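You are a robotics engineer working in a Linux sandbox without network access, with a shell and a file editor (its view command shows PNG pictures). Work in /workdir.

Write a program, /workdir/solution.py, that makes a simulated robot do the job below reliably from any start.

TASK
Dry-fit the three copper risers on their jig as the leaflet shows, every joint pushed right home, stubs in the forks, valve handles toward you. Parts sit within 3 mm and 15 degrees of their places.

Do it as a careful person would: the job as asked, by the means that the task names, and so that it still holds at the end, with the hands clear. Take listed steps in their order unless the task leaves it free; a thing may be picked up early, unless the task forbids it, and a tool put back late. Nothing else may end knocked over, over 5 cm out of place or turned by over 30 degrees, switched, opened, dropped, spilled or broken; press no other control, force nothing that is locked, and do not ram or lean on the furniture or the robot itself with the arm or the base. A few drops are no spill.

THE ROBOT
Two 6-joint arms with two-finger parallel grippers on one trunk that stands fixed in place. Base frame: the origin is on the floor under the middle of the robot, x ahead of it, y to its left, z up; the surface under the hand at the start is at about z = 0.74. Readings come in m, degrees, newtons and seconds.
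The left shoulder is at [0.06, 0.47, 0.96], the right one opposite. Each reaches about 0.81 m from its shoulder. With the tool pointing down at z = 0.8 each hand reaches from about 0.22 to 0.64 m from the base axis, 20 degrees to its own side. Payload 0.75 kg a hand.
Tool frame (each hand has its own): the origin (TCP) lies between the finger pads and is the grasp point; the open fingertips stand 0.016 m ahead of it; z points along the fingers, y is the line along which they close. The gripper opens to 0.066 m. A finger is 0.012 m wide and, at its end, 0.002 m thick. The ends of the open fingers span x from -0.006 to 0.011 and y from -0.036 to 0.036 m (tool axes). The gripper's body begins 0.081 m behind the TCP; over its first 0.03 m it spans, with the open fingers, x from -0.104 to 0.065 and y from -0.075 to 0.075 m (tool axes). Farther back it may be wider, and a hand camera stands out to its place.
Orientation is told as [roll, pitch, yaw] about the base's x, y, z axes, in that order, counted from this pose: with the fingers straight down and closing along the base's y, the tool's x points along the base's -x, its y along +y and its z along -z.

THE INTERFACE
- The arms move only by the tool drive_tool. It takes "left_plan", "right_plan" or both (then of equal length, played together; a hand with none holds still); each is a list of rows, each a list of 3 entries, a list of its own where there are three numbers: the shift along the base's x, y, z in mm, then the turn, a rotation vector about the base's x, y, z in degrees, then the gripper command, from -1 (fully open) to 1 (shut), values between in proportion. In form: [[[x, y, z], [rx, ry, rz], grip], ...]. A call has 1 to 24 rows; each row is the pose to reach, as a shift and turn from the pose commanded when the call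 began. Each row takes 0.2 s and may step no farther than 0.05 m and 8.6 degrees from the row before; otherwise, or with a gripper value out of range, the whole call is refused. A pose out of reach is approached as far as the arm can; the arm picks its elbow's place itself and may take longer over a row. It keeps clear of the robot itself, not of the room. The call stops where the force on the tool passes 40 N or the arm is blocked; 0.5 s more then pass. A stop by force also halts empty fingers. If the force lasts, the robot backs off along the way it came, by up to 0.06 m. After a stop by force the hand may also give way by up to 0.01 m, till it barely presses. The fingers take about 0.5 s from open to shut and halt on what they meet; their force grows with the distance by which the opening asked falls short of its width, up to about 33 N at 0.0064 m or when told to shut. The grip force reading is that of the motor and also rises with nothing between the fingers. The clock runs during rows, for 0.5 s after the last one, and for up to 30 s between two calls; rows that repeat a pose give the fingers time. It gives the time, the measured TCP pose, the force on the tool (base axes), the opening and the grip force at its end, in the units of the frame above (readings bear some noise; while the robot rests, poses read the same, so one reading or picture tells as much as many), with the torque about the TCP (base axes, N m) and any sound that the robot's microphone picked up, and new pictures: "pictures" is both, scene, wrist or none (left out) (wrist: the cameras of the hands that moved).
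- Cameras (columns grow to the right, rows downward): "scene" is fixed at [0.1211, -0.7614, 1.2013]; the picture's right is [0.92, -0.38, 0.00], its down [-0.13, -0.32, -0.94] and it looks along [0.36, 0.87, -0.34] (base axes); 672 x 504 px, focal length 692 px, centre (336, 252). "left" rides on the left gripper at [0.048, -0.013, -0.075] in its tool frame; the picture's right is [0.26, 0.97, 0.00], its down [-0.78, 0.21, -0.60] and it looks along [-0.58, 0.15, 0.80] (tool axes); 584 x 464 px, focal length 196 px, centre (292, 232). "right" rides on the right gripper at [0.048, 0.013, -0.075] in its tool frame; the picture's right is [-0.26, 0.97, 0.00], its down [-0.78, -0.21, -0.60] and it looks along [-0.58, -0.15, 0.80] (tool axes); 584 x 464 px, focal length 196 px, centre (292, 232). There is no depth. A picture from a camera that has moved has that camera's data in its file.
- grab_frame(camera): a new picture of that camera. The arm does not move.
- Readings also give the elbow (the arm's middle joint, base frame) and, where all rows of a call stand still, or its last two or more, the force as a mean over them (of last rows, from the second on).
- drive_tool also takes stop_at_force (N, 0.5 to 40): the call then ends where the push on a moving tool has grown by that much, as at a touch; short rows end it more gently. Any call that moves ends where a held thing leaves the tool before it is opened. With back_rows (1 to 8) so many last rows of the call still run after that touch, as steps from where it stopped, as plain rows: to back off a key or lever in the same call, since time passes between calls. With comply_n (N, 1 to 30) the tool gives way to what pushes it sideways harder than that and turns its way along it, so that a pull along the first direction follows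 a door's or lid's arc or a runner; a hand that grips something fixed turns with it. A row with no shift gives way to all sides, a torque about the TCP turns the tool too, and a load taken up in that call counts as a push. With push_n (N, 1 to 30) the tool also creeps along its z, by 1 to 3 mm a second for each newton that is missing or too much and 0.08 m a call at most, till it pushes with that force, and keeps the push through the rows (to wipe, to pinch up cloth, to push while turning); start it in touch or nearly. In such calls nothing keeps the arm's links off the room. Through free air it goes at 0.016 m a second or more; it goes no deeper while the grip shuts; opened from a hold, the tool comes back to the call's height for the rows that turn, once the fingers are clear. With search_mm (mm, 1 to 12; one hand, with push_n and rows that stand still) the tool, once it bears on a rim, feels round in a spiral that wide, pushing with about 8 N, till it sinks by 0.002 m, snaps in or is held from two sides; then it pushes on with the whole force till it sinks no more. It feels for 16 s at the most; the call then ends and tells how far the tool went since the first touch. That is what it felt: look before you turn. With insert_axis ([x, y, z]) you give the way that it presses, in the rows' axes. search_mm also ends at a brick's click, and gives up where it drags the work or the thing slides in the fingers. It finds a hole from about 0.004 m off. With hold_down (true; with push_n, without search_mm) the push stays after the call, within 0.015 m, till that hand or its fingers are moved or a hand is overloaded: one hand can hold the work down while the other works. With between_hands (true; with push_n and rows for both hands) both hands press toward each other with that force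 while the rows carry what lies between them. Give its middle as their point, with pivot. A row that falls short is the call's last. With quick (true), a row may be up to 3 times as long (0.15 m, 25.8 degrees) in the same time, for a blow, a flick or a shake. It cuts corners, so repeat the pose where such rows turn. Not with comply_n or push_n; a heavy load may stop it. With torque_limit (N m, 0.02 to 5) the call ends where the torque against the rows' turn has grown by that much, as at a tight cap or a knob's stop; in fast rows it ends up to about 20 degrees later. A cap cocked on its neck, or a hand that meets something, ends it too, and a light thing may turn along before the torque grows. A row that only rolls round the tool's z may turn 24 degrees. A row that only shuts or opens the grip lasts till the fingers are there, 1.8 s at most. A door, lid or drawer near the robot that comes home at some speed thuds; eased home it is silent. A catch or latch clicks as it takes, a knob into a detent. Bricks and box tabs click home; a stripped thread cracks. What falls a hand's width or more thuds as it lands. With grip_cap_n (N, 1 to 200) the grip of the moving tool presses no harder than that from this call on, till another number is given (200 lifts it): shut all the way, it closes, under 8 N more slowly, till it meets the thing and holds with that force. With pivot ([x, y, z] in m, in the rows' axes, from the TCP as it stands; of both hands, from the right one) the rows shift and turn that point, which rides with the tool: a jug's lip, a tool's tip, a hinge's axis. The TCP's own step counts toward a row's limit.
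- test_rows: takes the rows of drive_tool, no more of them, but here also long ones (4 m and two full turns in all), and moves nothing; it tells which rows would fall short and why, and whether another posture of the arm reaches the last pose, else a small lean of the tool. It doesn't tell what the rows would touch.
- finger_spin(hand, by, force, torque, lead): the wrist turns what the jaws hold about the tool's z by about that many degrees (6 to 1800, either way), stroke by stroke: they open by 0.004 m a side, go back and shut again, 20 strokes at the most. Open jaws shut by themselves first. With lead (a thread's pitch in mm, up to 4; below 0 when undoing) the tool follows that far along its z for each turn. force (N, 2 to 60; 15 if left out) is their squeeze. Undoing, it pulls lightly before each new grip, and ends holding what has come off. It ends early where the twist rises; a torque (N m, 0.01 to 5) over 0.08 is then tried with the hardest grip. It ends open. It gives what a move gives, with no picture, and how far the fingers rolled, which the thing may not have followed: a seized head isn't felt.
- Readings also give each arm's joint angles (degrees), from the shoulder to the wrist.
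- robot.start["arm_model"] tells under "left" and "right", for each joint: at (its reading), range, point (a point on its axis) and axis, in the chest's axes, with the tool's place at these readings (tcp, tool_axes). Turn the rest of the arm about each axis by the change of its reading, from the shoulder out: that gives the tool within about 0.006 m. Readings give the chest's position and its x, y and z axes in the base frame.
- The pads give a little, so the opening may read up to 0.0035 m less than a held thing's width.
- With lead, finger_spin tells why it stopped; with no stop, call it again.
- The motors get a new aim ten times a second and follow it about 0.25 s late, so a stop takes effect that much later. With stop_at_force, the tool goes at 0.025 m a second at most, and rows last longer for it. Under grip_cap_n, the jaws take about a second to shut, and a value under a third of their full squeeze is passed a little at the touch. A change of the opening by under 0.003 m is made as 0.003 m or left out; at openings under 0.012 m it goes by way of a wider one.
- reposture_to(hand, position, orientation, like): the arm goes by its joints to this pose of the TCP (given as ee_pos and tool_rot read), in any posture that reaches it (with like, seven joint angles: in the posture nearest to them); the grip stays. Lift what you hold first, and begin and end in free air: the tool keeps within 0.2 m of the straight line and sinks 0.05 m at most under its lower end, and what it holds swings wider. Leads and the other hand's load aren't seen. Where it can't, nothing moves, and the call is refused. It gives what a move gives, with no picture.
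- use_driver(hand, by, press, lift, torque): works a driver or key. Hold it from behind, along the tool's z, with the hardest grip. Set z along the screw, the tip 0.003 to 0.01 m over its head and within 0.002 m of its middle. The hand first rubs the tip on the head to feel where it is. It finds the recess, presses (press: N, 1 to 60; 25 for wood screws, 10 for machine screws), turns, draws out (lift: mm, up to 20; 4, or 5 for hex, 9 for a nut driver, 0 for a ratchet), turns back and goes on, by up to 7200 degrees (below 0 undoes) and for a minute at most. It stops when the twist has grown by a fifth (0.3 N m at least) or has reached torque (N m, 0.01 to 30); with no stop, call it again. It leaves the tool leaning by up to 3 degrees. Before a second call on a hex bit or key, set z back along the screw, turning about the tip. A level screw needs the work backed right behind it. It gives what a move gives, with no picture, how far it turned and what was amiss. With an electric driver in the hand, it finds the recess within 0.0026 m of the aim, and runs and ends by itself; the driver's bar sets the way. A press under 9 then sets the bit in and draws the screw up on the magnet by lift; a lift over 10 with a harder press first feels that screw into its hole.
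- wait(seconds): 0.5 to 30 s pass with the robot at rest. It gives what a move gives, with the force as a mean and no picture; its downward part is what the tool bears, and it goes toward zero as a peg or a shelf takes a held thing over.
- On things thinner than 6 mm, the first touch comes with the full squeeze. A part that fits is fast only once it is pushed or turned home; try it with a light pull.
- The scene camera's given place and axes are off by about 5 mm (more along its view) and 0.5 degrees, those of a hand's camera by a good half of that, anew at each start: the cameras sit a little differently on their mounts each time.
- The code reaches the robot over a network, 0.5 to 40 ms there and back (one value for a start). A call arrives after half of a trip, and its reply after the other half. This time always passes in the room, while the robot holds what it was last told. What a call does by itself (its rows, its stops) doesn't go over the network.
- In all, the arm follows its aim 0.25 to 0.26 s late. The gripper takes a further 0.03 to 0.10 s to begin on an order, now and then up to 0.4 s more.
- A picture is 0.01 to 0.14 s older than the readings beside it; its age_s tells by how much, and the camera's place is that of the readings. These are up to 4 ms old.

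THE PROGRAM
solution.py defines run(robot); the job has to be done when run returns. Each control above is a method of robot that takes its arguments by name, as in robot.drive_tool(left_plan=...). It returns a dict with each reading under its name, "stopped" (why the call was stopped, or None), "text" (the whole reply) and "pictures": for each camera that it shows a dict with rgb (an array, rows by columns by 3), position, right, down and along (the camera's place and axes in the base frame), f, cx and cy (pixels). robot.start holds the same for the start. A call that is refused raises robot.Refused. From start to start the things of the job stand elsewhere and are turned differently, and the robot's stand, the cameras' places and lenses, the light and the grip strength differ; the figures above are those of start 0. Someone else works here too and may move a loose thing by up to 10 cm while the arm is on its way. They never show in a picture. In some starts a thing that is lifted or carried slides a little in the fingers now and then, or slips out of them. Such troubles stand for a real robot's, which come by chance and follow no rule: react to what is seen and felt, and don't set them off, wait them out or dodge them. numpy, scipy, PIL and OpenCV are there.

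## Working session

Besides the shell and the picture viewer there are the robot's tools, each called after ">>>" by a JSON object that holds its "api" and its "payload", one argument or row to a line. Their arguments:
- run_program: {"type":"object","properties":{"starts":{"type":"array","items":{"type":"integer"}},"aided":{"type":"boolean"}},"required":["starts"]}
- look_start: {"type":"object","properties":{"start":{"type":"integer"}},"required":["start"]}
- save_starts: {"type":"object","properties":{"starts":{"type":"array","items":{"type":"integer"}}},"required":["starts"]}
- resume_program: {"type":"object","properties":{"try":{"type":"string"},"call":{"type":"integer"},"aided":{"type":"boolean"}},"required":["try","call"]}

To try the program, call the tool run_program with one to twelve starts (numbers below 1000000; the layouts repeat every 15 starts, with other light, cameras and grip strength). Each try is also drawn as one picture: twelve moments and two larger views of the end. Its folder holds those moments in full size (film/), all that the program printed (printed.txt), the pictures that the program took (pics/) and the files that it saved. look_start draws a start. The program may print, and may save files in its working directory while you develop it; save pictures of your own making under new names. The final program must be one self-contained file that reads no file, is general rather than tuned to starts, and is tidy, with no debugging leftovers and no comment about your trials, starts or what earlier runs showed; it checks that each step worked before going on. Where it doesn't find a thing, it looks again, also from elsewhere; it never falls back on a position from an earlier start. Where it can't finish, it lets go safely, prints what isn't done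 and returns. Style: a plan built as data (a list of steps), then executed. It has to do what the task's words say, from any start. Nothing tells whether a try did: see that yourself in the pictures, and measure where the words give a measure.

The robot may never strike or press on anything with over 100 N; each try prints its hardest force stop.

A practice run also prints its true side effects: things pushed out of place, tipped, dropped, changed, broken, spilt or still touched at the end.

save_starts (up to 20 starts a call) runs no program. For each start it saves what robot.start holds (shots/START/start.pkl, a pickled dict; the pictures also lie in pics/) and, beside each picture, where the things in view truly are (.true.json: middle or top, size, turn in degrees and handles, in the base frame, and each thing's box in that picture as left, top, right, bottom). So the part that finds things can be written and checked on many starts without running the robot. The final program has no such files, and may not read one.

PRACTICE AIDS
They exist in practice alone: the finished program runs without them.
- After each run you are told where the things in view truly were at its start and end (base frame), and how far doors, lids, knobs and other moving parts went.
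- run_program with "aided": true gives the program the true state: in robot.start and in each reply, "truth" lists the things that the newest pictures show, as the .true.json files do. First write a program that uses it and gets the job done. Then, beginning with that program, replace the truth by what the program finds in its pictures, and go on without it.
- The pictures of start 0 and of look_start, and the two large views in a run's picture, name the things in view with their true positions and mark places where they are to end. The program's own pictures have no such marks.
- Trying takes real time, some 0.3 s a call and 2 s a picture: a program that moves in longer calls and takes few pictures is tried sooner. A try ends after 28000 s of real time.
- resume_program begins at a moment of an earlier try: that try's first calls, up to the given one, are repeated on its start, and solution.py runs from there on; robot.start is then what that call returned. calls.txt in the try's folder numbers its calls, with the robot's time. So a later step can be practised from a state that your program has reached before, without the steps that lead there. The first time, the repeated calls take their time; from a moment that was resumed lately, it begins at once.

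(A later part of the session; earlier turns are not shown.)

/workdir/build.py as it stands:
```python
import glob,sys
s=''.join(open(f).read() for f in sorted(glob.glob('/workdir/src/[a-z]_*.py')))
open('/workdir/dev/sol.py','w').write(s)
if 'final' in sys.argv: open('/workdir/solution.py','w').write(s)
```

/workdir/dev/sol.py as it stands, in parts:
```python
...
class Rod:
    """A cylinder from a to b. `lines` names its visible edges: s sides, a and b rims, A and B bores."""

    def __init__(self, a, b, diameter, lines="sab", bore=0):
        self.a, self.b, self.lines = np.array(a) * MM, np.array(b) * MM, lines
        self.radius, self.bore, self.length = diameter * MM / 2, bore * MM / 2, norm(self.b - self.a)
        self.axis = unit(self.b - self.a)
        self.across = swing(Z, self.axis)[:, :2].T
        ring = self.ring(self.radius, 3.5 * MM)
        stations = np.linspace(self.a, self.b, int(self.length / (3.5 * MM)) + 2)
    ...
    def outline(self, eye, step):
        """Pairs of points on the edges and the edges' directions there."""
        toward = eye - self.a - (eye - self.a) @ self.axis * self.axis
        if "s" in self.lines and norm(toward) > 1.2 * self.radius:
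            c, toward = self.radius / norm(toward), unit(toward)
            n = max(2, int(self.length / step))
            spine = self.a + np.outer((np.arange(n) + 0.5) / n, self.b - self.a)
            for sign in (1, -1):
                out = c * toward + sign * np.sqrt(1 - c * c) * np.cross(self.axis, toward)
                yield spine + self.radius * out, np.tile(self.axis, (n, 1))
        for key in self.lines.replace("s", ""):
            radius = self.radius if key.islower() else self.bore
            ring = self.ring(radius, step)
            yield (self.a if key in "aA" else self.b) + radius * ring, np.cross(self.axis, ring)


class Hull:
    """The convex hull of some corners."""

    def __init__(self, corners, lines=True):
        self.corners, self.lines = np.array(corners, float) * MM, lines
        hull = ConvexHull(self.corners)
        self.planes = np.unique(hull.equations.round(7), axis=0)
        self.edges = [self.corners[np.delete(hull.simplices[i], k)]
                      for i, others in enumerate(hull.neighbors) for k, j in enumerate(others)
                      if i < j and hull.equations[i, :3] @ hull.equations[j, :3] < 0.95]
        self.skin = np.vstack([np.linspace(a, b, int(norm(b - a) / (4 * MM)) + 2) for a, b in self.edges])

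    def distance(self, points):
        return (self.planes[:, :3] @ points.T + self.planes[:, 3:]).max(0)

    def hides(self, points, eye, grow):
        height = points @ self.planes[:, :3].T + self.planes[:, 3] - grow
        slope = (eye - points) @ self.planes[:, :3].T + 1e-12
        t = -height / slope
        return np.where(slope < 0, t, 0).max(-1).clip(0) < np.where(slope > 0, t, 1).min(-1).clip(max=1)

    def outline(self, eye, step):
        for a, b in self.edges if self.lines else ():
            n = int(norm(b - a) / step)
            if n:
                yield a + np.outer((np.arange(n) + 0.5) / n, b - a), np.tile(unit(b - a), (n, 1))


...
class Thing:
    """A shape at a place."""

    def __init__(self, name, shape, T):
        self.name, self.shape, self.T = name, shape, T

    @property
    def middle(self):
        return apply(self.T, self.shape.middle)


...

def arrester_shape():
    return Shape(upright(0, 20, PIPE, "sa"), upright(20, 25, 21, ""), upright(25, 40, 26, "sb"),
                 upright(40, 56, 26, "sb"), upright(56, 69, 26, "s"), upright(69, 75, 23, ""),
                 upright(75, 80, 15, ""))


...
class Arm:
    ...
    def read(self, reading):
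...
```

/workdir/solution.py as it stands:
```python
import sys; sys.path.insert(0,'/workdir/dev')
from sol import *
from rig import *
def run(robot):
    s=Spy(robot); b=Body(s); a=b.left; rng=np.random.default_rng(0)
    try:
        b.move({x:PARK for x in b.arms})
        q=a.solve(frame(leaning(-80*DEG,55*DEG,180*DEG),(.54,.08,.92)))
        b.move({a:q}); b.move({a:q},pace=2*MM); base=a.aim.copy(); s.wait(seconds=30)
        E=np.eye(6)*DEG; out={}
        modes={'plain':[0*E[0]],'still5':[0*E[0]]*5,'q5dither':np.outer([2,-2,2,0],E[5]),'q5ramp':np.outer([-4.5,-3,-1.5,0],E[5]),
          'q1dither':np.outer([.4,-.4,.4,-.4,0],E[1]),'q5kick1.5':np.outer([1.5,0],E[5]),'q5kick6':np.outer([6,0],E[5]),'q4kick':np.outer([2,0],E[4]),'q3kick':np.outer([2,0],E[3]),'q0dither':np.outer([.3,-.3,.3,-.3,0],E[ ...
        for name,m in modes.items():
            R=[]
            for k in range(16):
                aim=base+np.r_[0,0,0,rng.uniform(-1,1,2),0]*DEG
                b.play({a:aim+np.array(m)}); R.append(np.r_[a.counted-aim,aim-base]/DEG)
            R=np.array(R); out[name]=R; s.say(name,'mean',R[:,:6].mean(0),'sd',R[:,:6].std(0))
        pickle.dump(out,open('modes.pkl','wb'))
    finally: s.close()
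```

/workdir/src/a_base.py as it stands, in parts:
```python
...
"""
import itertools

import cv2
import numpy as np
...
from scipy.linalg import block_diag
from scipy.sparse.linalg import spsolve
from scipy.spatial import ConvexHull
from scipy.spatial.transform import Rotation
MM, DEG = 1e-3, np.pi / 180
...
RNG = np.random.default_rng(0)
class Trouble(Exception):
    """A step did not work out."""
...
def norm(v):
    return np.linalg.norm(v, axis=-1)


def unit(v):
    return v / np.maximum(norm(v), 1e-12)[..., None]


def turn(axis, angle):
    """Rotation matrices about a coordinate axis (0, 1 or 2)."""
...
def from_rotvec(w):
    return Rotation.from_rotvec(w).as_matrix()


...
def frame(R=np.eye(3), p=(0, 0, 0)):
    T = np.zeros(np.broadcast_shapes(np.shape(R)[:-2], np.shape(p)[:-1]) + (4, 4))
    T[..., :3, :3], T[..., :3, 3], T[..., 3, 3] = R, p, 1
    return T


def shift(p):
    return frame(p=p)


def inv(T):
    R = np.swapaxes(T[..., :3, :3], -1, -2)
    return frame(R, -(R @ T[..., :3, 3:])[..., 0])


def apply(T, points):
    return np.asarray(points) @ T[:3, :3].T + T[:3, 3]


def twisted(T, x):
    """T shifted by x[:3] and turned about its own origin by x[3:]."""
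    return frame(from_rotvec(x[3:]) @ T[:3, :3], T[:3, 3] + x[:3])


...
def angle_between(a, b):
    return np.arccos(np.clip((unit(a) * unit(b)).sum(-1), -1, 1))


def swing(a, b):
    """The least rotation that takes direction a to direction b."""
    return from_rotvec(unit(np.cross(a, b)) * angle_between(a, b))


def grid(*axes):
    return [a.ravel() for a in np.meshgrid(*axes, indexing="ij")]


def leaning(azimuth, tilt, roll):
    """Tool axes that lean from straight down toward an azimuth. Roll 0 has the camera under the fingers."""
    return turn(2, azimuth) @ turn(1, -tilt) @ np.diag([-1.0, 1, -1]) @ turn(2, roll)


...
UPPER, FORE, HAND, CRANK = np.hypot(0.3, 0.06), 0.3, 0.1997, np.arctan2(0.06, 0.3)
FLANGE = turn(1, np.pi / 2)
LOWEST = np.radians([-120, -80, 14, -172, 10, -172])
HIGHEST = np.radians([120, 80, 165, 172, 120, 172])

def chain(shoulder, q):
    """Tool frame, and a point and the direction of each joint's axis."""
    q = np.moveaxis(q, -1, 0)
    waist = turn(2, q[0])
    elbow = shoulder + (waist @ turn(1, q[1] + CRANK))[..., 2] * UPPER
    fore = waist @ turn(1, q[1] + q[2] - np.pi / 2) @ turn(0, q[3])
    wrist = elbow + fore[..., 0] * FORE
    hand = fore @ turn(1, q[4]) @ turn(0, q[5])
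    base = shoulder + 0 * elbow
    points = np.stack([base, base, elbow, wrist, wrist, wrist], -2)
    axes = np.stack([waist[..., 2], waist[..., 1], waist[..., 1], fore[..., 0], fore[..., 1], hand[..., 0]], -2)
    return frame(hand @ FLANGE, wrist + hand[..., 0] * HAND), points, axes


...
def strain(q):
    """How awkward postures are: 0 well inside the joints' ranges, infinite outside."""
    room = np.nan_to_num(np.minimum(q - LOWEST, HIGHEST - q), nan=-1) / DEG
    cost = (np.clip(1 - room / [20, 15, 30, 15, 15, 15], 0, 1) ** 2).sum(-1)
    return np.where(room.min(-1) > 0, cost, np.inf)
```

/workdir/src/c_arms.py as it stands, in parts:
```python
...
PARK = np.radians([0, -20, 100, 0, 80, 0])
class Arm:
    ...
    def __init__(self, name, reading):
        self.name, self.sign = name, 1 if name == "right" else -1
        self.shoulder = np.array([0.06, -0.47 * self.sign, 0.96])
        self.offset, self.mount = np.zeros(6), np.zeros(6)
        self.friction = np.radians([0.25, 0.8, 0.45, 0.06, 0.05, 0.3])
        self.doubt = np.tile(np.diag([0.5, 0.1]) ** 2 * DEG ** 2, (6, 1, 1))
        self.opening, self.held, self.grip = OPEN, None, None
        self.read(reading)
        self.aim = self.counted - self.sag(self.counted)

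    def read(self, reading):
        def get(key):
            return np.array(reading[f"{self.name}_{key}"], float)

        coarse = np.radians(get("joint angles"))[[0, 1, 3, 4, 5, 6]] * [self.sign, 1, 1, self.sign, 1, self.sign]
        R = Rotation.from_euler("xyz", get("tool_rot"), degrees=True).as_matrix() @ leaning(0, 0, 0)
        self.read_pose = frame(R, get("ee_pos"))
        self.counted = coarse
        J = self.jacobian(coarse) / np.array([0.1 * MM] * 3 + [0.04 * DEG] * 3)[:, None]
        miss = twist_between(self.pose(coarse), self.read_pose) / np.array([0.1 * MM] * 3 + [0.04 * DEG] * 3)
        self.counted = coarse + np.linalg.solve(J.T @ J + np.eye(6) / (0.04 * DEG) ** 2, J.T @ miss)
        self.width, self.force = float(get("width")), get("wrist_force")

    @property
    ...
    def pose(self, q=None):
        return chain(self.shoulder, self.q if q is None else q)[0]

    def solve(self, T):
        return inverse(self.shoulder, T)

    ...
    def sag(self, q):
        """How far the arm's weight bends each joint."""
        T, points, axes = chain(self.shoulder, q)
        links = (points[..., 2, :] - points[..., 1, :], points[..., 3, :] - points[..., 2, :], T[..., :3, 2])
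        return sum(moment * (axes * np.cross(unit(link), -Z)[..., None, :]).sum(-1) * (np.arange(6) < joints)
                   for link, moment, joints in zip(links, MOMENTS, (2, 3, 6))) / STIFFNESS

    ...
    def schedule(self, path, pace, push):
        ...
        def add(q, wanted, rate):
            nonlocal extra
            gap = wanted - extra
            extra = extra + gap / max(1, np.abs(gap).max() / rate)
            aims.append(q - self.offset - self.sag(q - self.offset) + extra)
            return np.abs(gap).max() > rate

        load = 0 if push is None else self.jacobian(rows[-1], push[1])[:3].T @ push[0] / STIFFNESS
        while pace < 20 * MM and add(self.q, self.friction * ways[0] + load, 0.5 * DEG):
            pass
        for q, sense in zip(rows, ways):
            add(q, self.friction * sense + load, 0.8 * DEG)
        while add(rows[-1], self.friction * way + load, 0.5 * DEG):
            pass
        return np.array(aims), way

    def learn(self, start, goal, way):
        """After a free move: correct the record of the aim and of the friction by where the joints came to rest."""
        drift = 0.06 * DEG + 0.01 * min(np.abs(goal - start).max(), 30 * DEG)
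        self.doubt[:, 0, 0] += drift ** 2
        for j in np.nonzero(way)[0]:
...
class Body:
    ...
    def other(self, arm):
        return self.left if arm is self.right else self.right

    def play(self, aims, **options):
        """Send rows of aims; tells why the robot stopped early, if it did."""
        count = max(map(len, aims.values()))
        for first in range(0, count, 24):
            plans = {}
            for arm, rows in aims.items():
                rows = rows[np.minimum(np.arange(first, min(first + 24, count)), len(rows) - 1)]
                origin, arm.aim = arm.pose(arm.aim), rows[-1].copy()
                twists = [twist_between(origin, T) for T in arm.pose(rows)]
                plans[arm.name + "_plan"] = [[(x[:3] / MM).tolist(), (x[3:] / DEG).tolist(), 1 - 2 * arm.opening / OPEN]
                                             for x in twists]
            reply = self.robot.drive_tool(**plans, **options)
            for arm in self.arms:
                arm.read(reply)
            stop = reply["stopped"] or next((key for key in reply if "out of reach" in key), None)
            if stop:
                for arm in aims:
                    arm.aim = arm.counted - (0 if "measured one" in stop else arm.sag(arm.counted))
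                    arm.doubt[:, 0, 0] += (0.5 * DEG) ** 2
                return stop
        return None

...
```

View /workdir/tmp/m.png

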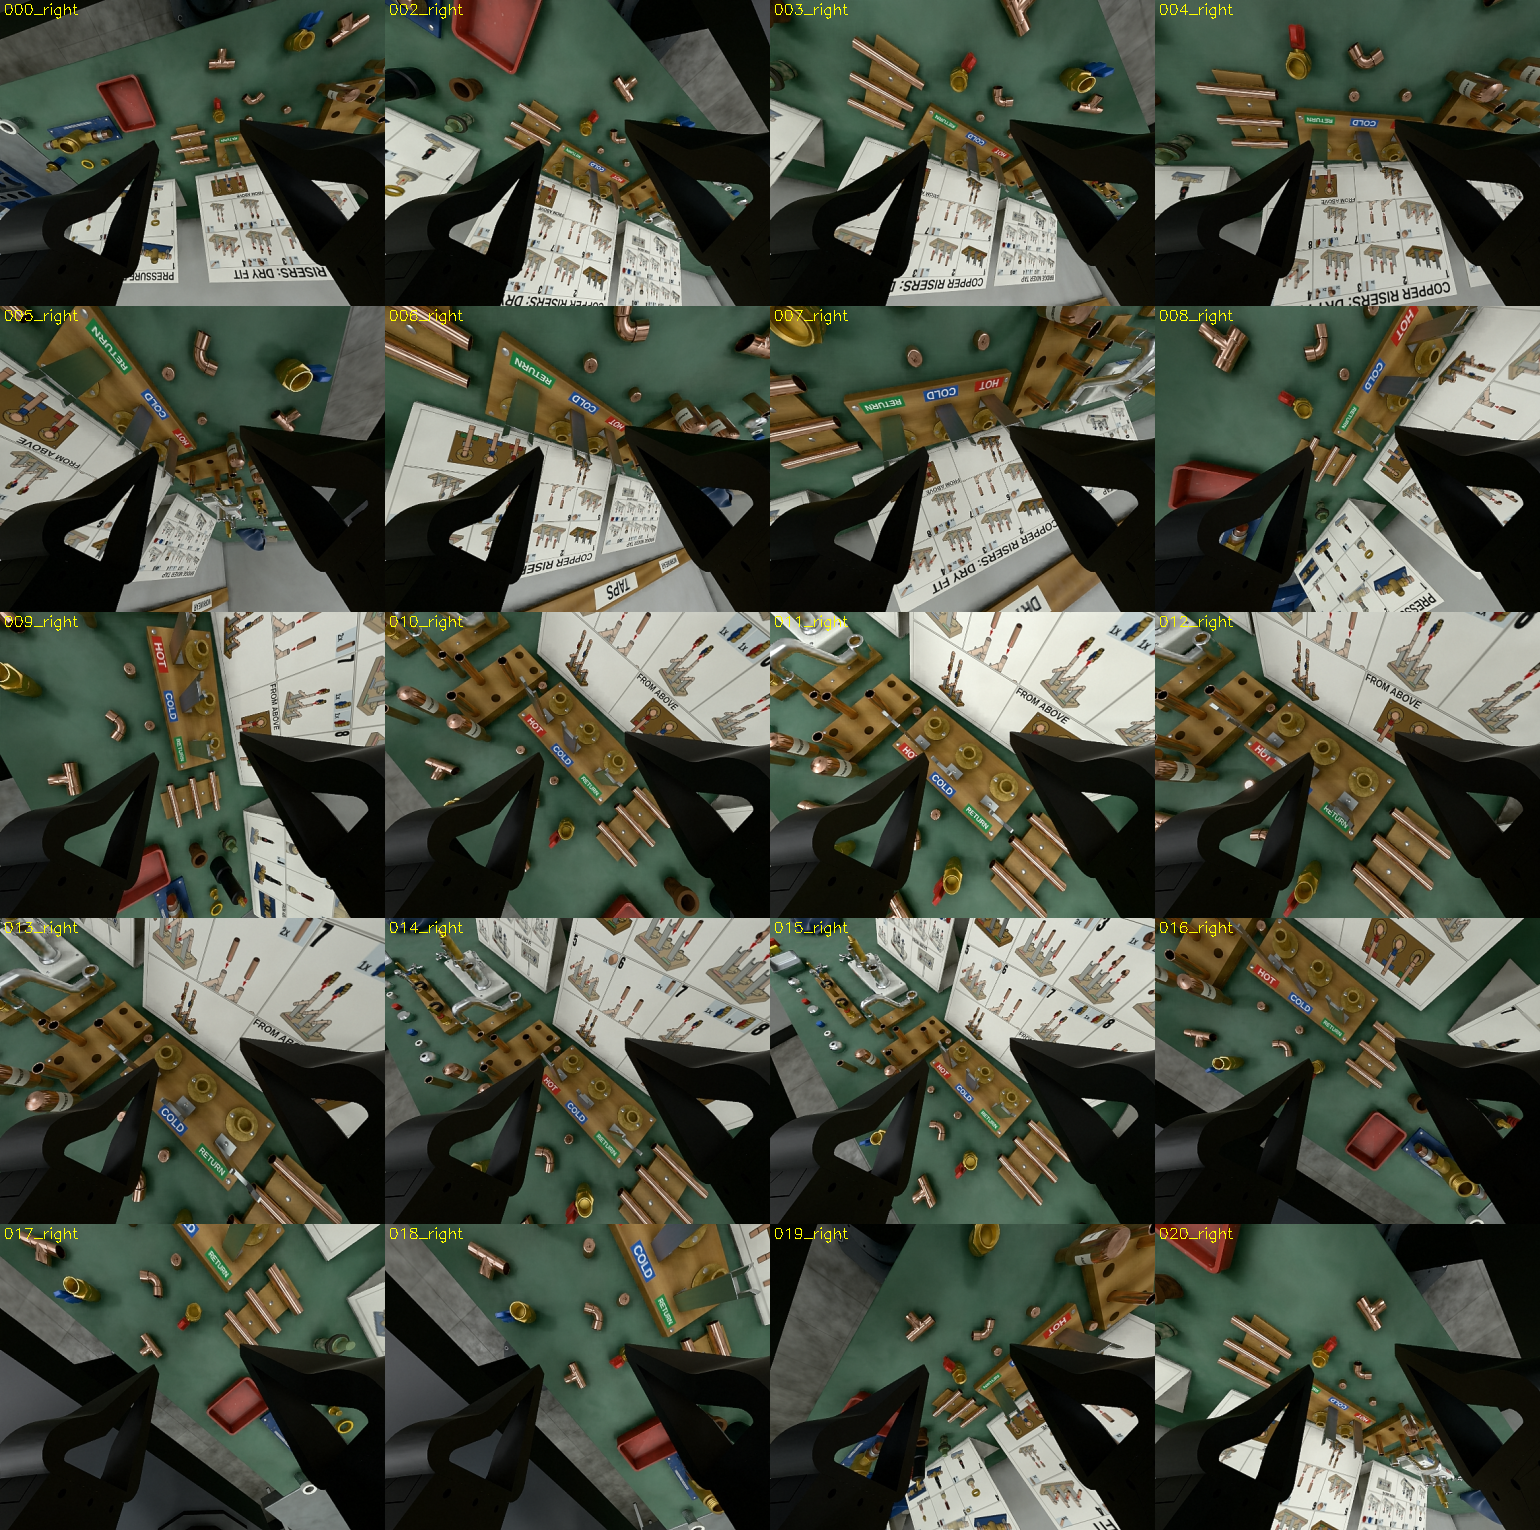

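```bash
cd /workdir; python3 - <<'EOF'
import re
s=open('src/a_base.py').read()
s=s.replace("HIGHEST = np.radians([120, 80, 165, 172, 120, 172])","HIGHEST = np.radians([120, 67, 165, 171, 120, 171])").replace("LOWEST = np.radians([-120, -80, 14, -172, 10, -172])","LOWEST = np.radians([-120, -80, 20, -171, 12, -171])")
s=s.replace("import itertools\n","import itertools\nfrom functools import cached_property\n")
s=s.replace("from scipy.sparse.linalg import spsolve\n","from scipy.sparse.csgraph import connected_components, dijkstra\nfrom scipy.sparse.linalg import spsolve\n")
s=s.replace('''def apply(T, points):
    return np.asarray(points) @ T[:3, :3].T + T[:3, 3]
''','''def apply(T, points):
    return np.asarray(points) @ T[:3, :3].T + T[:3, 3]


def placed(T, points):
    """Points carried by frames, one frame to each point."""
    return (T[..., :3, :3] @ np.asarray(points)[..., None])[..., 0] + T[..., :3, 3]
''')
s=s.replace('''    return frame(hand @ FLANGE, wrist + hand[..., 0] * HAND), points, axes
''','''    return frame(hand @ FLANGE, wrist + hand[..., 0] * HAND), points, axes
''')
open('src/a_base.py','w').write(s)
EOF
cat > src/b_shapes.py <<'EOF'


# ---------------------------------------------------------------- solids
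# A solid tells its distance from points, whether it hides them, its surface, and its outline as seen from an eye.

class Rod:
    """A cylinder from a to b. `lines` names its visible edges: s sides, a and b rims, A and B bores."""

    def __init__(self, a, b, diameter, lines="sab", bore=0):
        self.a, self.b, self.lines = np.array(a) * MM, np.array(b) * MM, lines
        self.radius, self.bore, self.length = diameter * MM / 2, bore * MM / 2, norm(self.b - self.a)
        self.axis = unit(self.b - self.a)
        self.across = np.linalg.svd(self.axis[None])[2][1:]
        self.corners = np.vstack([end + self.radius * self.ring(1, 0.4) for end in (self.a, self.b)])

    def ring(self, radius, step):
        t = np.linspace(0, 2 * np.pi, max(8, int(2 * np.pi * radius / step)), endpoint=False)
        return np.c_[np.cos(t), np.sin(t)] @ self.across

    def surface(self, step):
        ring = self.ring(self.radius, step)
        return np.vstack([c + self.radius * ring for c in np.linspace(self.a, self.b, int(self.length / step) + 2)]
                         + [c + self.radius / 2 * ring[::2] for c in (self.a, self.b)])

    def distance(self, points):
        d = points - self.a
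        along = d @ self.axis
        side = np.sqrt(np.maximum(np.einsum("ij,ij->i", d, d) - along ** 2, 0)) - self.radius
        end = np.abs(along - self.length / 2) - self.length / 2
        return np.minimum(np.maximum(side, end), 0) + np.sqrt(np.maximum(side, 0) ** 2 + np.maximum(end, 0) ** 2)

    def hides(self, points, eye, grow):
        o, d = points - self.a, eye - points
        o_along, d_along = o @ self.axis, d @ self.axis + 1e-12
        o, d = o - o_along[..., None] * self.axis, d - d_along[..., None] * self.axis
        a, b, c = (d * d).sum(-1) + 1e-15, (o * d).sum(-1), (o * o).sum(-1) - (self.radius + grow) ** 2
        root = np.sqrt(np.maximum(b * b - a * c, 0))
        t0, t1 = (-grow - o_along) / d_along, (self.length + grow - o_along) / d_along
        enter = np.maximum((-b - root) / a, np.minimum(t0, t1))
        leave = np.minimum((-b + root) / a, np.maximum(t0, t1))
        return np.maximum(enter, 0) < np.minimum(leave, 1)

    def outline(self, eye, step):
        """Pairs of points on the edges and the edges' directions there."""
        toward = eye - self.a - (eye - self.a) @ self.axis * self.axis
        if "s" in self.lines and norm(toward) > 1.2 * self.radius:
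            c, toward = self.radius / norm(toward), unit(toward)
            n = max(2, int(self.length / step))
            spine = self.a + np.outer((np.arange(n) + 0.5) / n, self.b - self.a)
            for sign in (1, -1):
                out = c * toward + sign * np.sqrt(1 - c * c) * np.cross(self.axis, toward)
                yield spine + self.radius * out, np.tile(self.axis, (n, 1))
        for key in self.lines.replace("s", ""):
            radius = self.radius if key.islower() else self.bore
            ring = self.ring(radius, step)
            yield (self.a if key in "aA" else self.b) + radius * ring, np.cross(self.axis, ring)


class Hull:
    """The convex hull of some corners."""

    def __init__(self, corners, lines=True):
        self.corners, self.lines = np.array(corners, float) * MM, lines
        hull = ConvexHull(self.corners)
        self.planes, self.faces = np.unique(hull.equations.round(7), axis=0), self.corners[hull.simplices]
        self.edges = [self.corners[np.delete(hull.simplices[i], k)]
                      for i, others in enumerate(hull.neighbors) for k, j in enumerate(others)
                      if i < j and hull.equations[i, :3] @ hull.equations[j, :3] < 0.95]

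    def surface(self, step):
        u, v = grid(*[np.linspace(0, 1, int(2 * np.ptp(self.corners, axis=0).max() / step) + 2)] * 2)
        points = np.vstack([self.corners] + [np.linspace(a, b, 60) for a, b in self.edges]
                           + [np.c_[u, v, 1 - u - v][u + v <= 1] @ face for face in self.faces])
        return points[np.unique((points / step).round(), axis=0, return_index=True)[1]]

    def distance(self, points):
        return (self.planes[:, :3] @ points.T + self.planes[:, 3:]).max(0)

    def hides(self, points, eye, grow):
        height = points @ self.planes[:, :3].T + self.planes[:, 3] - grow
        slope = (eye - points) @ self.planes[:, :3].T + 1e-12
        t = -height / slope
        return np.where(slope < 0, t, 0).max(-1).clip(0) < np.where(slope > 0, t, 1).min(-1).clip(max=1)

    def outline(self, eye, step):
        for a, b in self.edges if self.lines else ():
            n = int(norm(b - a) / step)
            if n:
                yield a + np.outer((np.arange(n) + 0.5) / n, b - a), np.tile(unit(b - a), (n, 1))


def box(xs, ys, zs, lines=True):
    return Hull(list(itertools.product(xs, ys, zs)), lines)


def upright(z0, z1, diameter, lines="sab", bore=0, y=0):
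    return Rod((0, y, z0), (0, y, z1), diameter, lines, bore)


class Shape:
    """A union of solids. When it moves, points `step` mm apart stand for it and keep `pad` mm of extra room."""

    def __init__(self, *solids, step=4, pad=0):
        self.solids, self.step, self.pad = solids, step * MM, pad * MM
        corners = np.vstack([s.corners for s in solids])
        self.middle, self.half = (corners.min(0) + corners.max(0)) / 2, np.ptp(corners, axis=0) / 2

    @cached_property
    def skin(self):
        points = np.vstack([s.surface(self.step) for s in self.solids])
        return points[self.distance(points) > -0.5 * MM]

    @cached_property
    def bunches(self):
        bunches = [self.skin]
        while len(bunches[0]) > 20:
            bunches = [half for b in bunches for half in np.array_split(b[b[:, np.ptp(b, axis=0).argmax()].argsort()], 2)]
        return np.array([np.resize(b, (20, 3)) for b in bunches])

    def distance(self, points):
        return np.min([s.distance(points) for s in self.solids], axis=0)

    def hides(self, T, points, eye, grow):
        back = inv(T)
        points, eye = apply(back, points), apply(back, eye)
        near = norm(np.cross(self.middle - eye, unit(points - eye))) < norm(self.half) + 3 * MM
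        if near.any():
            eye = np.broadcast_to(eye, points.shape)[near]
            near[near] = np.any([s.hides(points[near], eye, grow) for s in self.solids], axis=0)
        return near

    def outline(self, T, eye, step):
        eye = apply(inv(T), eye)
        points, directions = zip(*[line for s in self.solids for line in s.outline(eye, step)])
        return apply(T, np.vstack(points)), np.vstack(directions) @ T[:3, :3].T


class Thing:
    """A shape at a place."""

    def __init__(self, name, shape, T):
        self.name, self.shape, self.T = name, shape, T

    @property
    def middle(self):
        return apply(self.T, self.shape.middle)


def clearance(movers, things, enough):
    """How far, up to `enough`, shapes stay from the things. `movers` pairs each shape with its frames."""
    frames = np.stack([T for _, T in movers], 1)
    owner = np.repeat(np.arange(len(movers)), [len(shape.bunches) for shape, _ in movers])
    bunches, pads = np.vstack([shape.bunches for shape, _ in movers]), np.array([s.pad for s, _ in movers])[owner]
    radii = norm(bunches - bunches.mean(1, keepdims=True)).max(1) + pads
    centres = np.hstack([shape.bunches.mean(1) @ np.swapaxes(T[:, :3, :3], 1, 2) + T[:, None, :3, 3] for shape, T in movers])
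    room = np.full(len(frames), enough)
    for thing in things if len(frames) else ():
        back, shape = inv(thing.T), thing.shape
        local = apply(back, centres.reshape(-1, 3)).reshape(centres.shape)
        x, y, z = np.moveaxis(np.abs(local - shape.middle) - shape.half, -1, 0)
        i, k = np.nonzero((np.maximum(np.maximum(x, y), z) - radii < room[:, None]) & (room[:, None] > -5 * MM))
        if len(i):
            close = shape.distance(local[i, k]) - radii[k] < room[i]
            i, k = i[close], k[close]
            T = back @ frames[i, owner[k]]
            points = bunches[k] @ np.swapaxes(T[:, :3, :3], 1, 2) + T[:, None, :3, 3]
            np.minimum.at(room, i, shape.distance(points.reshape(-1, 3)).reshape(-1, 20).min(1) - pads[k])
    return room


def hidden(points, eye, things, grow=0):
    return np.any([t.shape.hides(t.T, points, eye, grow) for t in things] + [np.zeros(points.shape[:-1], bool)], axis=0)


# ---------------------------------------------------------------- the gripper (tool frame, mm)

FINGERS = [Shape(Hull([(x * k, sign * y, z) for k in (1, -1) for x, ys, z in (
    (5.3, (0.8, 3), 16), (28, (6.6, 27), -50), (20, (8, 27), -76)) for y in ys])) for sign in (1, -1)]
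PALM = Shape(box((-25, 25), (-75, 75), (-100, -76)), box((25, 65), (-28, 28), (-105, -68)),
             box((-110, -25), (-22, 22), (-140, -85)), box((-35, 35), (-40, 40), (-235, -100)), step=11, pad=4)
FOREARM = Shape(Rod((0, 0, 0), (-300, 0, 0), 70), step=22, pad=10)
OPEN = 0.066


def hand(T, opening):
    """The gripper's shapes with their frames."""
    return [(PALM, T)] + [(finger, T @ shift(np.multiply.outer(opening, side * Y / 2)))
                          for finger, side in zip(FINGERS, (1, -1))]


# ---------------------------------------------------------------- the kit (mm)

SOCKET, PIPE, BORE, SLEEVE = 12.7, 15.9, 14.0, 17.3
RISERS = {"hot": 80, "cold": 0, "return": -80}
COLLAR, BOARD, LEG = 22, 18, 28.5


class Kind(Shape):
    """A kind of part. Its origin is the middle of the end that goes on first, and it goes on along its -z.

    `holds` are the round places to take it by (middle, axis, diameter), `flip` turns it into its own likeness,
    and `rests` are the ways it stands or lies on the bench.
    """

    def __init__(self, solids, holds, rests, flip=None, round=True):
        super().__init__(*solids)
        self.holds, self.round = holds, round
        self.likenesses = np.array([np.eye(4)] + ([] if flip is None else [flip]))
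        self.rests = [frame(R, -(R @ self.middle) * (1, 1, 0) - Z * (self.skin @ R[2]).min()) for R in rests]

    @cached_property
    def grasps(self):
        """Tool frames that hold the part with no other touch, and the widths held."""
        frames, widths = [], []
        for middle, axis, diameter in self.holds:
            spin, lean, depth = grid([0] if self.round else np.arange(0, 360, 10), np.arange(-170, 181, 10), (2, 9))
            R = swing(Z, axis) @ turn(2, spin * DEG) @ leaning(0, lean * DEG, 0)
            frames.append(frame(R, (middle - R[:, :, 2] * depth[:, None]) * MM))
            widths.append(np.full(len(R), diameter * MM))
        T, width, itself = np.vstack(frames), np.concatenate(widths), [Thing("", self, np.eye(4))]
        for back, extra, need in ((0, 0, -0.3), (0, 10, 2), (15, 10, 2), (30, 10, 2)):
            free = clearance(hand(T @ shift(-back * MM * Z), width + extra * MM), itself, 3 * MM) > need * MM
            T, width = T[free], width[free]
        return T, width


STANDING, LYING, FLAT = np.eye(3), turn(1, np.pi / 2), turn(0, np.pi / 2)


def on_axis(heights, diameter):
    return [(z * Z, Z, diameter) for z in heights]


def end_for_end(length):
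    return frame(turn(0, np.pi), length * MM * Z)


def tube(length, rests):
    return Kind([upright(0, length, PIPE, "sabAB", BORE)], on_axis(np.arange(length - 6, 10, -7), PIPE),
                rests, end_for_end(length))


def tee():
    return Kind([upright(0, SOCKET, SLEEVE, "saA", 16), upright(SOCKET, 50 - SOCKET, 16.2, "s"),
                 upright(50 - SOCKET, 50, SLEEVE, "sbB", 16), Rod((0, 0, 25), (SOCKET - 25, 0, 25), 16.2, "s"),
                 Rod((SOCKET - 25, 0, 25), (-25, 0, 25), SLEEVE, "sbB", 16)],
                on_axis((6, 44), SLEEVE) + [(np.array([-19, 0, 25]), X, SLEEVE)], [FLAT, STANDING], end_for_end(50), False)


def elbow():
    t, r = np.linspace(0, np.pi / 2, 5), LEG - SOCKET
    bend = np.c_[r * np.cos(t) - r, 0 * t, SOCKET + r * np.sin(t)]
    return Kind([upright(0, SOCKET, SLEEVE, "saA", 16), Rod((-r, 0, LEG), (-LEG, 0, LEG), SLEEVE, "sbB", 16)]
                + [Rod(a, b, 16.2, "s") for a, b in zip(bend, bend[1:])],
                on_axis([7], SLEEVE) + [(np.array([7 - LEG, 0, LEG]), X, SLEEVE)], [FLAT],
                frame(np.array([Z, -Y, X]), LEG * MM * (Z - X)), False)


def valve():
    return Kind([upright(0, 13, 22, "sa"), upright(13, 36, 27, ""), upright(36, 49, 22, "sbB", 16),
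                 box((-33, -16), (-7, 7), (17.5, 31.5)), box((-34, -21), (-3, 3), (4.5, 44.5))],
                on_axis((7, 43), 22), [STANDING, FLAT], end_for_end(49), False)


def arrester():
    return Kind([upright(0, 20, PIPE, "sa"), upright(20, 25, 21, ""), upright(25, 40, 26, "sb"),
                 upright(40, 56, 26, "sb"), upright(56, 69, 26, "s"), upright(69, 75, 23, ""), upright(75, 80, 15, "")],
                on_axis((33, 42, 52, 62), 26), [STANDING, LYING])


def jig():
    solids = [box((-80, 35), (-120, 120), (-BOARD, 0))]
    for y in RISERS.values():
        solids += [upright(0, 4, 48, "b", y=y), upright(4, COLLAR, 22.3, "sbB", 16, y=y),
                   box((-50, -46), (y - 14, y + 14), (0, 79)),
                   box((-50, -46), (y - 14, y - 9), (79, 94)), box((-50, -46), (y + 9, y + 14), (79, 94))]
    return Shape(*solids)


JIG = jig()
KINDS = {
    "medium tube": tube(65, [STANDING, LYING]), "long tube": tube(95, [LYING]),
    "short tube": tube(45, [STANDING, LYING]), "tee": tee(), "elbow": elbow(),
    "cap": Kind([upright(0, 14.5, SLEEVE)], on_axis([8], SLEEVE), [STANDING, LYING]),
    "red valve": valve(), "blue valve": valve(), "arrester": arrester(),
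}

# What stands fixed round the jig, in the jig's frame: the bench, the tube rack and cradle, and the next stations.
BENCH = Shape(box((-312, 500), (-900, 900), (-60, -BOARD), False))
RACK = Shape(box((-152, 32), (152, 238), (-BOARD, 10)))
CRADLE = Shape(box((-120, 12), (-220, -160), (-BOARD, -12)))
NEIGHBOURS = Shape(box((-140, 50), (305, 400), (-BOARD, 65), False), box((-280, 110), (400, 700), (-BOARD, 150), False),
                   box((-280, -200), (330, 400), (-BOARD, 20), False), box((-285, -150), (-370, -262), (-BOARD, 18), False),
                   box((-95, 90), (-700, -280), (-BOARD, 45), False))
PLINTH = Shape(box((-300, 205), (-700, 700), (0, 840), False))
EOF
python3 - <<'EOF'
import time; t=time.time()
exec(open('/workdir/src/a_base.py').read()+open('/workdir/src/b_shapes.py').read())
print(time.time()-t)
for s in FINGERS+[PALM,FOREARM]: print(len(s.skin),s.bunches.shape)
for n,k in KINDS.items():
    t=time.time(); print(n,len(k.skin),len(k.grasps[0]),round(time.time()-t,2))
EOF
```

```text
0.43438720703125
734 (64, 20, 3)
734 (64, 20, 3)
863 (64, 20, 3)
145 (8, 20, 3)
medium tube 228 504 0.05
long tube 312 814 0.09
short tube 168 360 0.02
tee 373 3478 1.15
elbow 314 2928 0.56
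cap 79 72 0.01
red valve 545 364 0.55
blue valve 545 364 0.51
arrester 657 288 0.04
```

```bash
cd /workdir; python3 - <<'EOF'
s=open('src/b_shapes.py').read()
a=s.index('def jig():'); b=s.index('KINDS = {')
s=s[:a]+'''JIG = Shape(box((-80, 35), (-120, 120), (-BOARD, 0)),
            *[box((-50, -46), y + np.array(ys), zs) for y in RISERS.values()
              for ys, zs in (((-14, 14), (0, 79)), ((-14, -9), (79, 94)), ((9, 14), (79, 94)))])
FLANGE = Shape(upright(0, 4, 48, "b"), upright(4, COLLAR, 22.3, "sbB", 16))
'''+s[b:]
s=s.replace('def upright(z0, z1, diameter, lines="sab", bore=0, y=0):\n    return Rod((0, y, z0), (0, y, z1), diameter, lines, bore)','def upright(z0, z1, diameter, lines="sab", bore=0):\n    return Rod((0, 0, z0), (0, 0, z1), diameter, lines, bore)')
open('src/b_shapes.py','w').write(s)
s=open('src/a_base.py').read()
s=s.replace('FLANGE','TOOL_AXES')
open('src/a_base.py','w').write(s)

s=open('src/c_arms.py').read()
s=s.replace('''        self.read(reading)
        self.aim = self.counted - self.sag(self.counted)
''','''        self.read(reading)
        self.aim = self.counted - self.sag(self.counted)
        picture = reading["pictures"][name]
        axes = Rotation.from_matrix(np.array([picture[key] for key in ("right", "down", "along")]).T).as_matrix()
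        self.lens = inv(self.read_pose) @ frame(axes, picture["position"])
''')
s=s.replace('''        self.width, self.force = float(get("width")), get("wrist_force")
''','''        self.width = float(get("width"))
        if self.held:
            self.held.T = self.pose() @ self.grip
''')
s=s.replace('''    def solve(self, T):
''','''    def camera(self, q=None):
        return self.pose(q) @ twisted(self.lens, self.mount)

    def movers(self, q, opening, load=True):
        """The shapes of forearm, gripper and load, with their frames in the postures q."""
        T, points, axes = chain(self.shoulder, q)
        along, across = axes[..., 3, :], axes[..., 4, :]
        forearm = frame(np.stack([along, across, np.cross(along, across)], -1), points[..., 3, :])
        return hand(T, opening) + [(FOREARM, forearm)] + ([(self.held.shape, T @ self.grip)] if load and self.held else [])

    def things(self, q=None):
        return [Thing(self.name, shape, T) for shape, T in self.movers(self.q if q is None else q, self.width, False)]

    def solve(self, T):
''')
s=s.replace('''        while add(rows[-1], self.friction * way + load, 0.5 * DEG):
            pass
        return np.array(aims), way
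''','''        while add(rows[-1], self.friction * way + load, 0.5 * DEG):
            pass
        if push is None:
            add(rows[-1], self.friction * way, 0.5 * DEG)
            while add(rows[-1], 0, 0.3 * DEG):
                pass
        return np.array(aims), way
''')
s=s.replace('''            reply = self.robot.drive_tool(**plans, **options)
            for arm in self.arms:
                arm.read(reply)
''','''            reply = self.robot.drive_tool(**plans, **options)
            for arm in self.arms:
                arm.read(reply)
''')
open('src/c_arms.py','w').write(s)
EOF
cat > src/d_vision.py <<'EOF'


# ---------------------------------------------------------------- pictures

TONES = np.float32([[0.2, 1.6, 0.5], [0.2, -1.6, 0.5], [0.2, 0, -1]])


def project(T, focus, points):
    """Where a camera at T sees points, in pixels from the picture's centre."""
    local = placed(inv(T), points)
    return focus * local[..., :2] / np.maximum(local[..., 2:], 1e-4)


def sample(image, pixels):
    flat = pixels.reshape(-1, 2).astype(np.float32)
    padded = np.pad(flat, ((0, -len(flat) % 1024), (0, 0))).reshape(-1, 1024, 2)
    values = cv2.remap(image, padded, None, cv2.INTER_LINEAR, borderMode=cv2.BORDER_REPLICATE)
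    return values.reshape(-1, *image.shape[2:])[:len(flat)].reshape(pixels.shape[:-1] + image.shape[2:])


class View:
    """A hand camera's picture, where it was taken from, and the parts of the robot that stood in it."""

    def __init__(self, picture, arm, other):
        self.rgb, self.focus, self.centre = picture["rgb"], picture["f"], np.array([picture["cx"], picture["cy"]]) - 0.5
        self.arm, self.counted, self.T = arm, arm.counted, arm.camera()
        self.screens = arm.things()[1:3] + other.things()

    @cached_property
    def tones(self):
        return np.log(cv2.GaussianBlur(self.rgb.astype(np.float32), (0, 0), 0.6) + 20) @ TONES

    @property
    def eye(self):
        return self.T[:3, 3]

    def pixels(self, points):
        return project(self.T, self.focus, points) + self.centre

    def frames(self, points):
        return (np.abs(project(self.T, self.focus, points)) < self.centre - 4).all(-1)

    def edges(self, thing, things, reach, step):
        """Search across a thing's visible outline: its points, their pixels per metre, and the edges near them."""
        points, directions = thing.shape.outline(thing.T, self.eye, step)
        seen = self.frames(points)
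        for screens, grow in (([thing], -0.25 * MM), (self.screens, 1.5 * MM), ([t for t in things if t is not thing], 0)):
            if seen.any():
                seen[seen] = ~hidden(points[seen], self.eye, screens, grow)
        if seen.sum() < 3:
            return None
        points, at = points[seen], self.pixels(points[seen])
        along = unit(self.pixels(points + 1e-4 * directions[seen]) - at)
        across = along[:, ::-1] * (1, -1)
        gain = np.stack([((self.pixels(points + 1e-4 * e) - at) * across).sum(1) / 1e-4 for e in np.eye(3)], 1)
        steps = np.arange(-reach - 1, reach + 1.25, 0.5)
        line = at[:, None] + steps[:, None] * across[:, None]
        tones = sum(sample(self.tones, line + k * along[:, None]) for k in (-1, 0, 1)) / 3
        slope = norm(tones[:, 2:] - tones[:, :-2])
        before, here, after = slope[:, :-2], slope[:, 1:-1], slope[:, 2:]
        peak = (here >= before) & (here > after)
        offsets = steps[2:-2] + peak * 0.25 * (before - after) / np.minimum(before - 2 * here + after, -1e-6)
        return points, gain, offsets, peak * here ** 2 / (here ** 2 + 0.06 ** 2)


def spread(axes, mm, degrees, lever=(0, 0, 0)):
    """Root of a frame's covariance: shifts along and turns about the axes, through a point at `lever` from it."""
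    root = block_diag(axes * np.multiply(mm, MM), axes * np.multiply(degrees, DEG))
    root[:3, 3:] = np.cross(lever, root[3:, 3:].T).T
    return root


def fit(views, things, loose, shaky=(1, 0.25), reach=12):
    """Move the loose things (each with its spread), and the views a little, till outlines lie on edges.

    Tells for each loose thing the share of its outline that was found and its remaining spread.
    """
    movers = list(loose) + views
    roots = list(loose.values()) + [spread(np.eye(3), *shaky)] * len(views)
    starts, state = [m.T for m in movers], np.zeros(6 * len(movers))
    slots = {m: slice(6 * i, 6 * i + 6) for i, m in enumerate(movers)}
    for span in (reach, 4):
        rows = []
        for view, thing in itertools.product(views, things):
            found = thing.shape.shows and view.edges(thing, things, span, (1.5 if thing in loose else 4) * MM)
            if found:
                points, gain, offsets, weights = found
                J = np.zeros((len(points), len(state)))
                for m, sign in ((view, -1), (thing, 1)):
                    if m in slots:
                        J[:, slots[m]] = sign * np.c_[gain, np.cross(points - m.T[:3, 3], gain)] @ roots[movers.index(m)]
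                rows.append((J, offsets, weights, np.full(len(J), movers.index(thing) if thing in loose else -1)))
        if not rows:
            return {thing: (0, root) for thing, root in loose.items()}
        J, offsets, weights, owner = map(np.concatenate, zip(*rows))

        def relax(step, use, part, blurs):
            j, o, w, step = J[use], offsets[use], weights[use], step.copy()
            for blur in blurs:
                misses = o - (j @ step)[:, None]
                pull = w * np.exp(-0.5 * (misses / blur) ** 2)
                total = pull.sum(1)
                scaled = j[:, part].T * (0.5 / (total + 0.2))
                H = (scaled * total) @ j[:, part] + np.eye(len(scaled))
                step[part] += np.linalg.solve(H, scaled @ (pull * misses).sum(1) - (state + step)[part])
            return np.log1p(5 * total.clip(max=1)).sum() - ((state + step)[part] ** 2).sum(), step, H, total

        step = relax(0 * state, owner < 0, slice(None), (2, 2, 1.5, 1.5, 1, 1) if span == reach else (1,))[1]
        for i, thing in enumerate(loose if span == reach else ()):
            use, shifts = owner == i, np.arange(-span, span + 0.1, 0.25)
            merit = np.log1p(5 * (weights[use, :, None] * np.exp(-0.3 * (offsets[use, :, None] - shifts) ** 2)).max(1))
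            guesses = np.tile(step, (1500, 1))
            guesses[:, slots[thing]] = 1.2 * RNG.normal(size=(1500, 6))
            at = np.clip(np.rint((guesses @ J[use].T + span) * 4), 0, len(shifts) - 1).astype(int)
            score = merit[np.arange(use.sum()), at].sum(1) - (guesses ** 2).sum(1)
            step = max((relax(guess, use, slots[thing], (1.5, 1.5, 1, 1, 0.8, 0.8, 0.8))
                        for guess in guesses[np.argsort(-score)[:10]]), key=lambda result: result[0])[1]
        _, step, H, total = relax(step, owner > -2, slice(None), (1, 1, 0.8, 0.8, 0.7, 0.7))
        state = state + step
        for m, start, root in zip(movers, starts, roots):
            m.T = twisted(start, root @ state[slots[m]])
    doubt = np.linalg.inv(H)
    return {thing: (total[owner == i].clip(max=1).sum() / ((owner == i).sum() + 5),
                    roots[i] @ np.linalg.cholesky(doubt[slots[thing], slots[thing]])) for i, thing in enumerate(loose)}
EOF
cat > src/f_plan.py <<'EOF'


# ---------------------------------------------------------------- planning

BERTH = 14 * MM
GAPE = 14 * MM
BACK_OFF = 40 * MM


def route(arm, goal, things):
    """Postures that lead to the goal clear of the things: the shortest sound path through a random road map."""
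    ends = np.array([arm.q, goal])
    tips, opening = arm.pose(ends)[:, :3, 3], max(arm.width, 0)
    leeway = clearance(arm.movers(ends, opening), things, BERTH) - 1.5 * MM

    def sound(q):
        need = (leeway + 0.15 * norm(arm.pose(q)[:, None, :3, 3] - tips)).min(1).clip(max=BERTH - 2 * MM)
        return clearance(arm.movers(q, opening), things, BERTH) >= need

    def between(a, b):
        travel = norm(np.diff(arm.pose(np.linspace(a, b, 6))[:, :3, 3], axis=0)).sum() + 0.12 * np.abs(b - a)[3:].max()
        return np.linspace(a, b, int(travel / (9 * MM)) + 2)

    if sound(between(*ends)).all():
        return between(*ends)[1:]
    share = np.clip(RNG.uniform(-0.4, 1.4, (240, 1)), 0, 1)
    share = np.clip(share + RNG.normal(size=(240, 6)) * share * (1 - share), 0, 1)
    T = arm.pose(ends[0] + share * (ends[1] - ends[0]))
    up, back, inward = RNG.uniform(0, 1, (3, 240, 1)) ** 2 * np.array([0.22, 0.12, 0.16])[:, None, None]
    nodes = arm.solve(shift(up * Z - back * T[:, :3, 2] + inward * unit(arm.shoulder - T[:, :3, 3]) * (1, 1, 0)) @ T)
    nodes = np.vstack([nodes[np.isfinite(strain(nodes))], PARK])
    nodes = np.vstack([ends, nodes[sound(nodes)]])
    lengths = norm((nodes[:, None] - nodes) * (0.5, 0.5, 0.35, 0.15, 0.2, 0.1)) + 0.02
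    lengths[0, 1] = lengths[1, 0] = 0
    checked = set()
    for _ in range(150):
        previous, path = dijkstra(lengths, indices=1, return_predecessors=True)[1], [0]
        if previous[0] < 0:
            break
        while path[-1] != 1:
            path.append(previous[path[-1]])
        for edge in set(zip(path, path[1:])) - checked:
            if sound(between(*nodes[list(edge)])).all():
                checked.add(edge)
            else:
                lengths[edge] = lengths[edge[::-1]] = 0
                lengths[list(edge)] *= 1.02
        if checked.issuperset(zip(path, path[1:])):
            return np.vstack([between(nodes[a], nodes[b])[1:] for a, b in zip(path, path[1:])])
    raise Trouble(f"the {arm.name} arm finds no clear way")


class Station:
    """Where a part is taken or left: the poses it may have there, their costs, and the shifts by which it leaves."""

    def __init__(self, kind, poses, way, things, costs=0.0):
        self.kind, self.poses, self.way, self.things, self.tables = kind, poses, np.array(way), things, {}
        self.costs = costs + np.zeros(len(poses))

    def stops(self, T):
        """Tool frames on the way in and out, and how much wider than the part the jaws are there."""
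        return ([(T @ shift(-back * BACK_OFF * Z), GAPE) for back in (0, 0.4, 1)]
                + [(shift(offset) @ T, 0) for offset in self.way])

    def table(self, arm):
        """Cost of each grasp at each pose, by reach alone at first, and which have been checked for room."""
        if arm not in self.tables:
            T = self.poses @ self.kind.grasps[0][:, None]
            cost = strain(arm.solve(T))
            near = np.isfinite(cost)
            cost[near] = np.max([strain(arm.solve(stop)) for stop, _ in self.stops(T[near])], axis=0)
            self.tables[arm] = cost + self.costs, ~near
        return self.tables[arm]

    def check(self, arm, grasps):
        """Add the cost of tight room to the best poses of some grasps."""
        cost, checked = self.table(arm)
        poses = cost[grasps].argmin(1)
        grasps, poses = grasps[~checked[grasps, poses]], poses[~checked[grasps, poses]]
        stops = self.stops(self.poses[poses] @ self.kind.grasps[0][grasps])
        openings = np.concatenate([self.kind.grasps[1][grasps] + wider for _, wider in stops])
        movers = arm.movers(arm.solve(np.vstack([T for T, _ in stops])), openings, False)
        room = clearance(movers, self.things, 7 * MM).reshape(len(stops), -1).min(0)
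        cost[grasps, poses] += np.where(room > 1 * MM, 3 * (1 - room / (7 * MM)) ** 2, np.inf)
        checked[grasps, poses] = True


def choose_grasp(arms, stations, merit, limit=np.inf):
    """The cheapest arm and grasp that serve all the stations: (cost, arm, grasp, pose index at each station)."""
    best = None
    for arm in arms:
        tables = [station.table(arm) for station in stations]
        while True:
            total = merit + sum(cost.min(1) for cost, _ in tables)
            order = np.argsort(total)[:min(40, (total < limit).sum())]
            if not len(order):
                break
            poses = [cost[order[0]].argmin() for cost, _ in tables]
            if all(checked[order[0], pose] for (_, checked), pose in zip(tables, poses)):
                limit, best = total[order[0]], (total[order[0]], arm, order[0], poses)
                break
            for station in stations:
                station.check(arm, order)
    return best


def viewpoint(arm, probes, things, screens, taste, distances=(0.09, 0.17), count=30000):
    """A posture from which the camera sees the probes well. `taste` prices the directions toward the eye."""
    spot, lens = probes.mean(0), twisted(arm.lens, arm.mount)
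    way, far = unit(RNG.normal(size=(count, 3))), RNG.uniform(*distances, count)
    eyes = spot + way * far[:, None]
    R = leaning(*RNG.uniform((-180, 0, -180), (180, 105, 180), (count, 3)).T * DEG)
    sight = lens[:3, :3] @ unit(np.c_[RNG.uniform(-0.8, 0.8, count), RNG.uniform(-0.8, 0.2, count), np.ones(count)]).T
    R = swing((R @ sight.T[..., None])[..., 0], -way) @ R
    T = frame(R, eyes - R @ lens[:3, 3])
    q = arm.solve(T)
    cost = strain(q) + taste(way) + (far / distances[0]) ** 2 + 0.15 * norm(np.nan_to_num(q) - arm.q)
    order = np.argsort(cost)[:np.isfinite(cost).sum()]
    fingers = [Thing("", shape, place) for shape, place in hand(np.eye(4), arm.width)[1:]]
    best, limit = None, np.inf
    for batch in np.array_split(order[:2400], 16):
        if not len(batch) or cost[batch[0]] > limit:
            break
        room = clearance(arm.movers(q[batch], arm.width), things, 25 * MM)
        batch, room = batch[room > 10 * MM], room[room > 10 * MM]
        local = placed(inv(T[batch])[:, None], probes)
        unseen = (hidden(probes + 0 * local, eyes[batch, None], screens) | hidden(local, lens[:3, 3], fingers, 3 * MM)
                  | (np.abs(project(lens, 1, local)) > (1.3, 1.05)).any(-1))
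        total = cost[batch] + 8 * unseen.mean(1) + (1 - room / (25 * MM)) ** 2
        if len(batch) and total.min() < limit:
            best, limit = q[batch[total.argmin()]], total.min()
    return best
EOF
python3 - <<'EOF'
s=open('/workdir/src/a_base.py').read()
s=s.replace("return from_rotvec(unit(np.cross(a, b)) * angle_between(a, b))","return from_rotvec(unit(np.cross(a, b)) * angle_between(a, b)[..., None])")
open('/workdir/src/a_base.py','w').write(s)
s=open('/workdir/src/b_shapes.py').read()
s=s.replace('''        corners = np.vstack([s.corners for s in solids])
        self.middle''','''        self.shows = any(s.lines for s in solids)
        corners = np.vstack([s.corners for s in solids])
        self.middle''')
s=s.replace('''        points, directions = zip(*[line for s in self.solids for line in s.outline(eye, step)])
''','''        points, directions = zip(*[line for s in self.solids for line in s.outline(eye, step)])
''')
open('/workdir/src/b_shapes.py','w').write(s)
EOF
python3 build.py; python3 -c "
import sys; sys.path.insert(0,'dev'); import sol"
```

```text
(no output)
```

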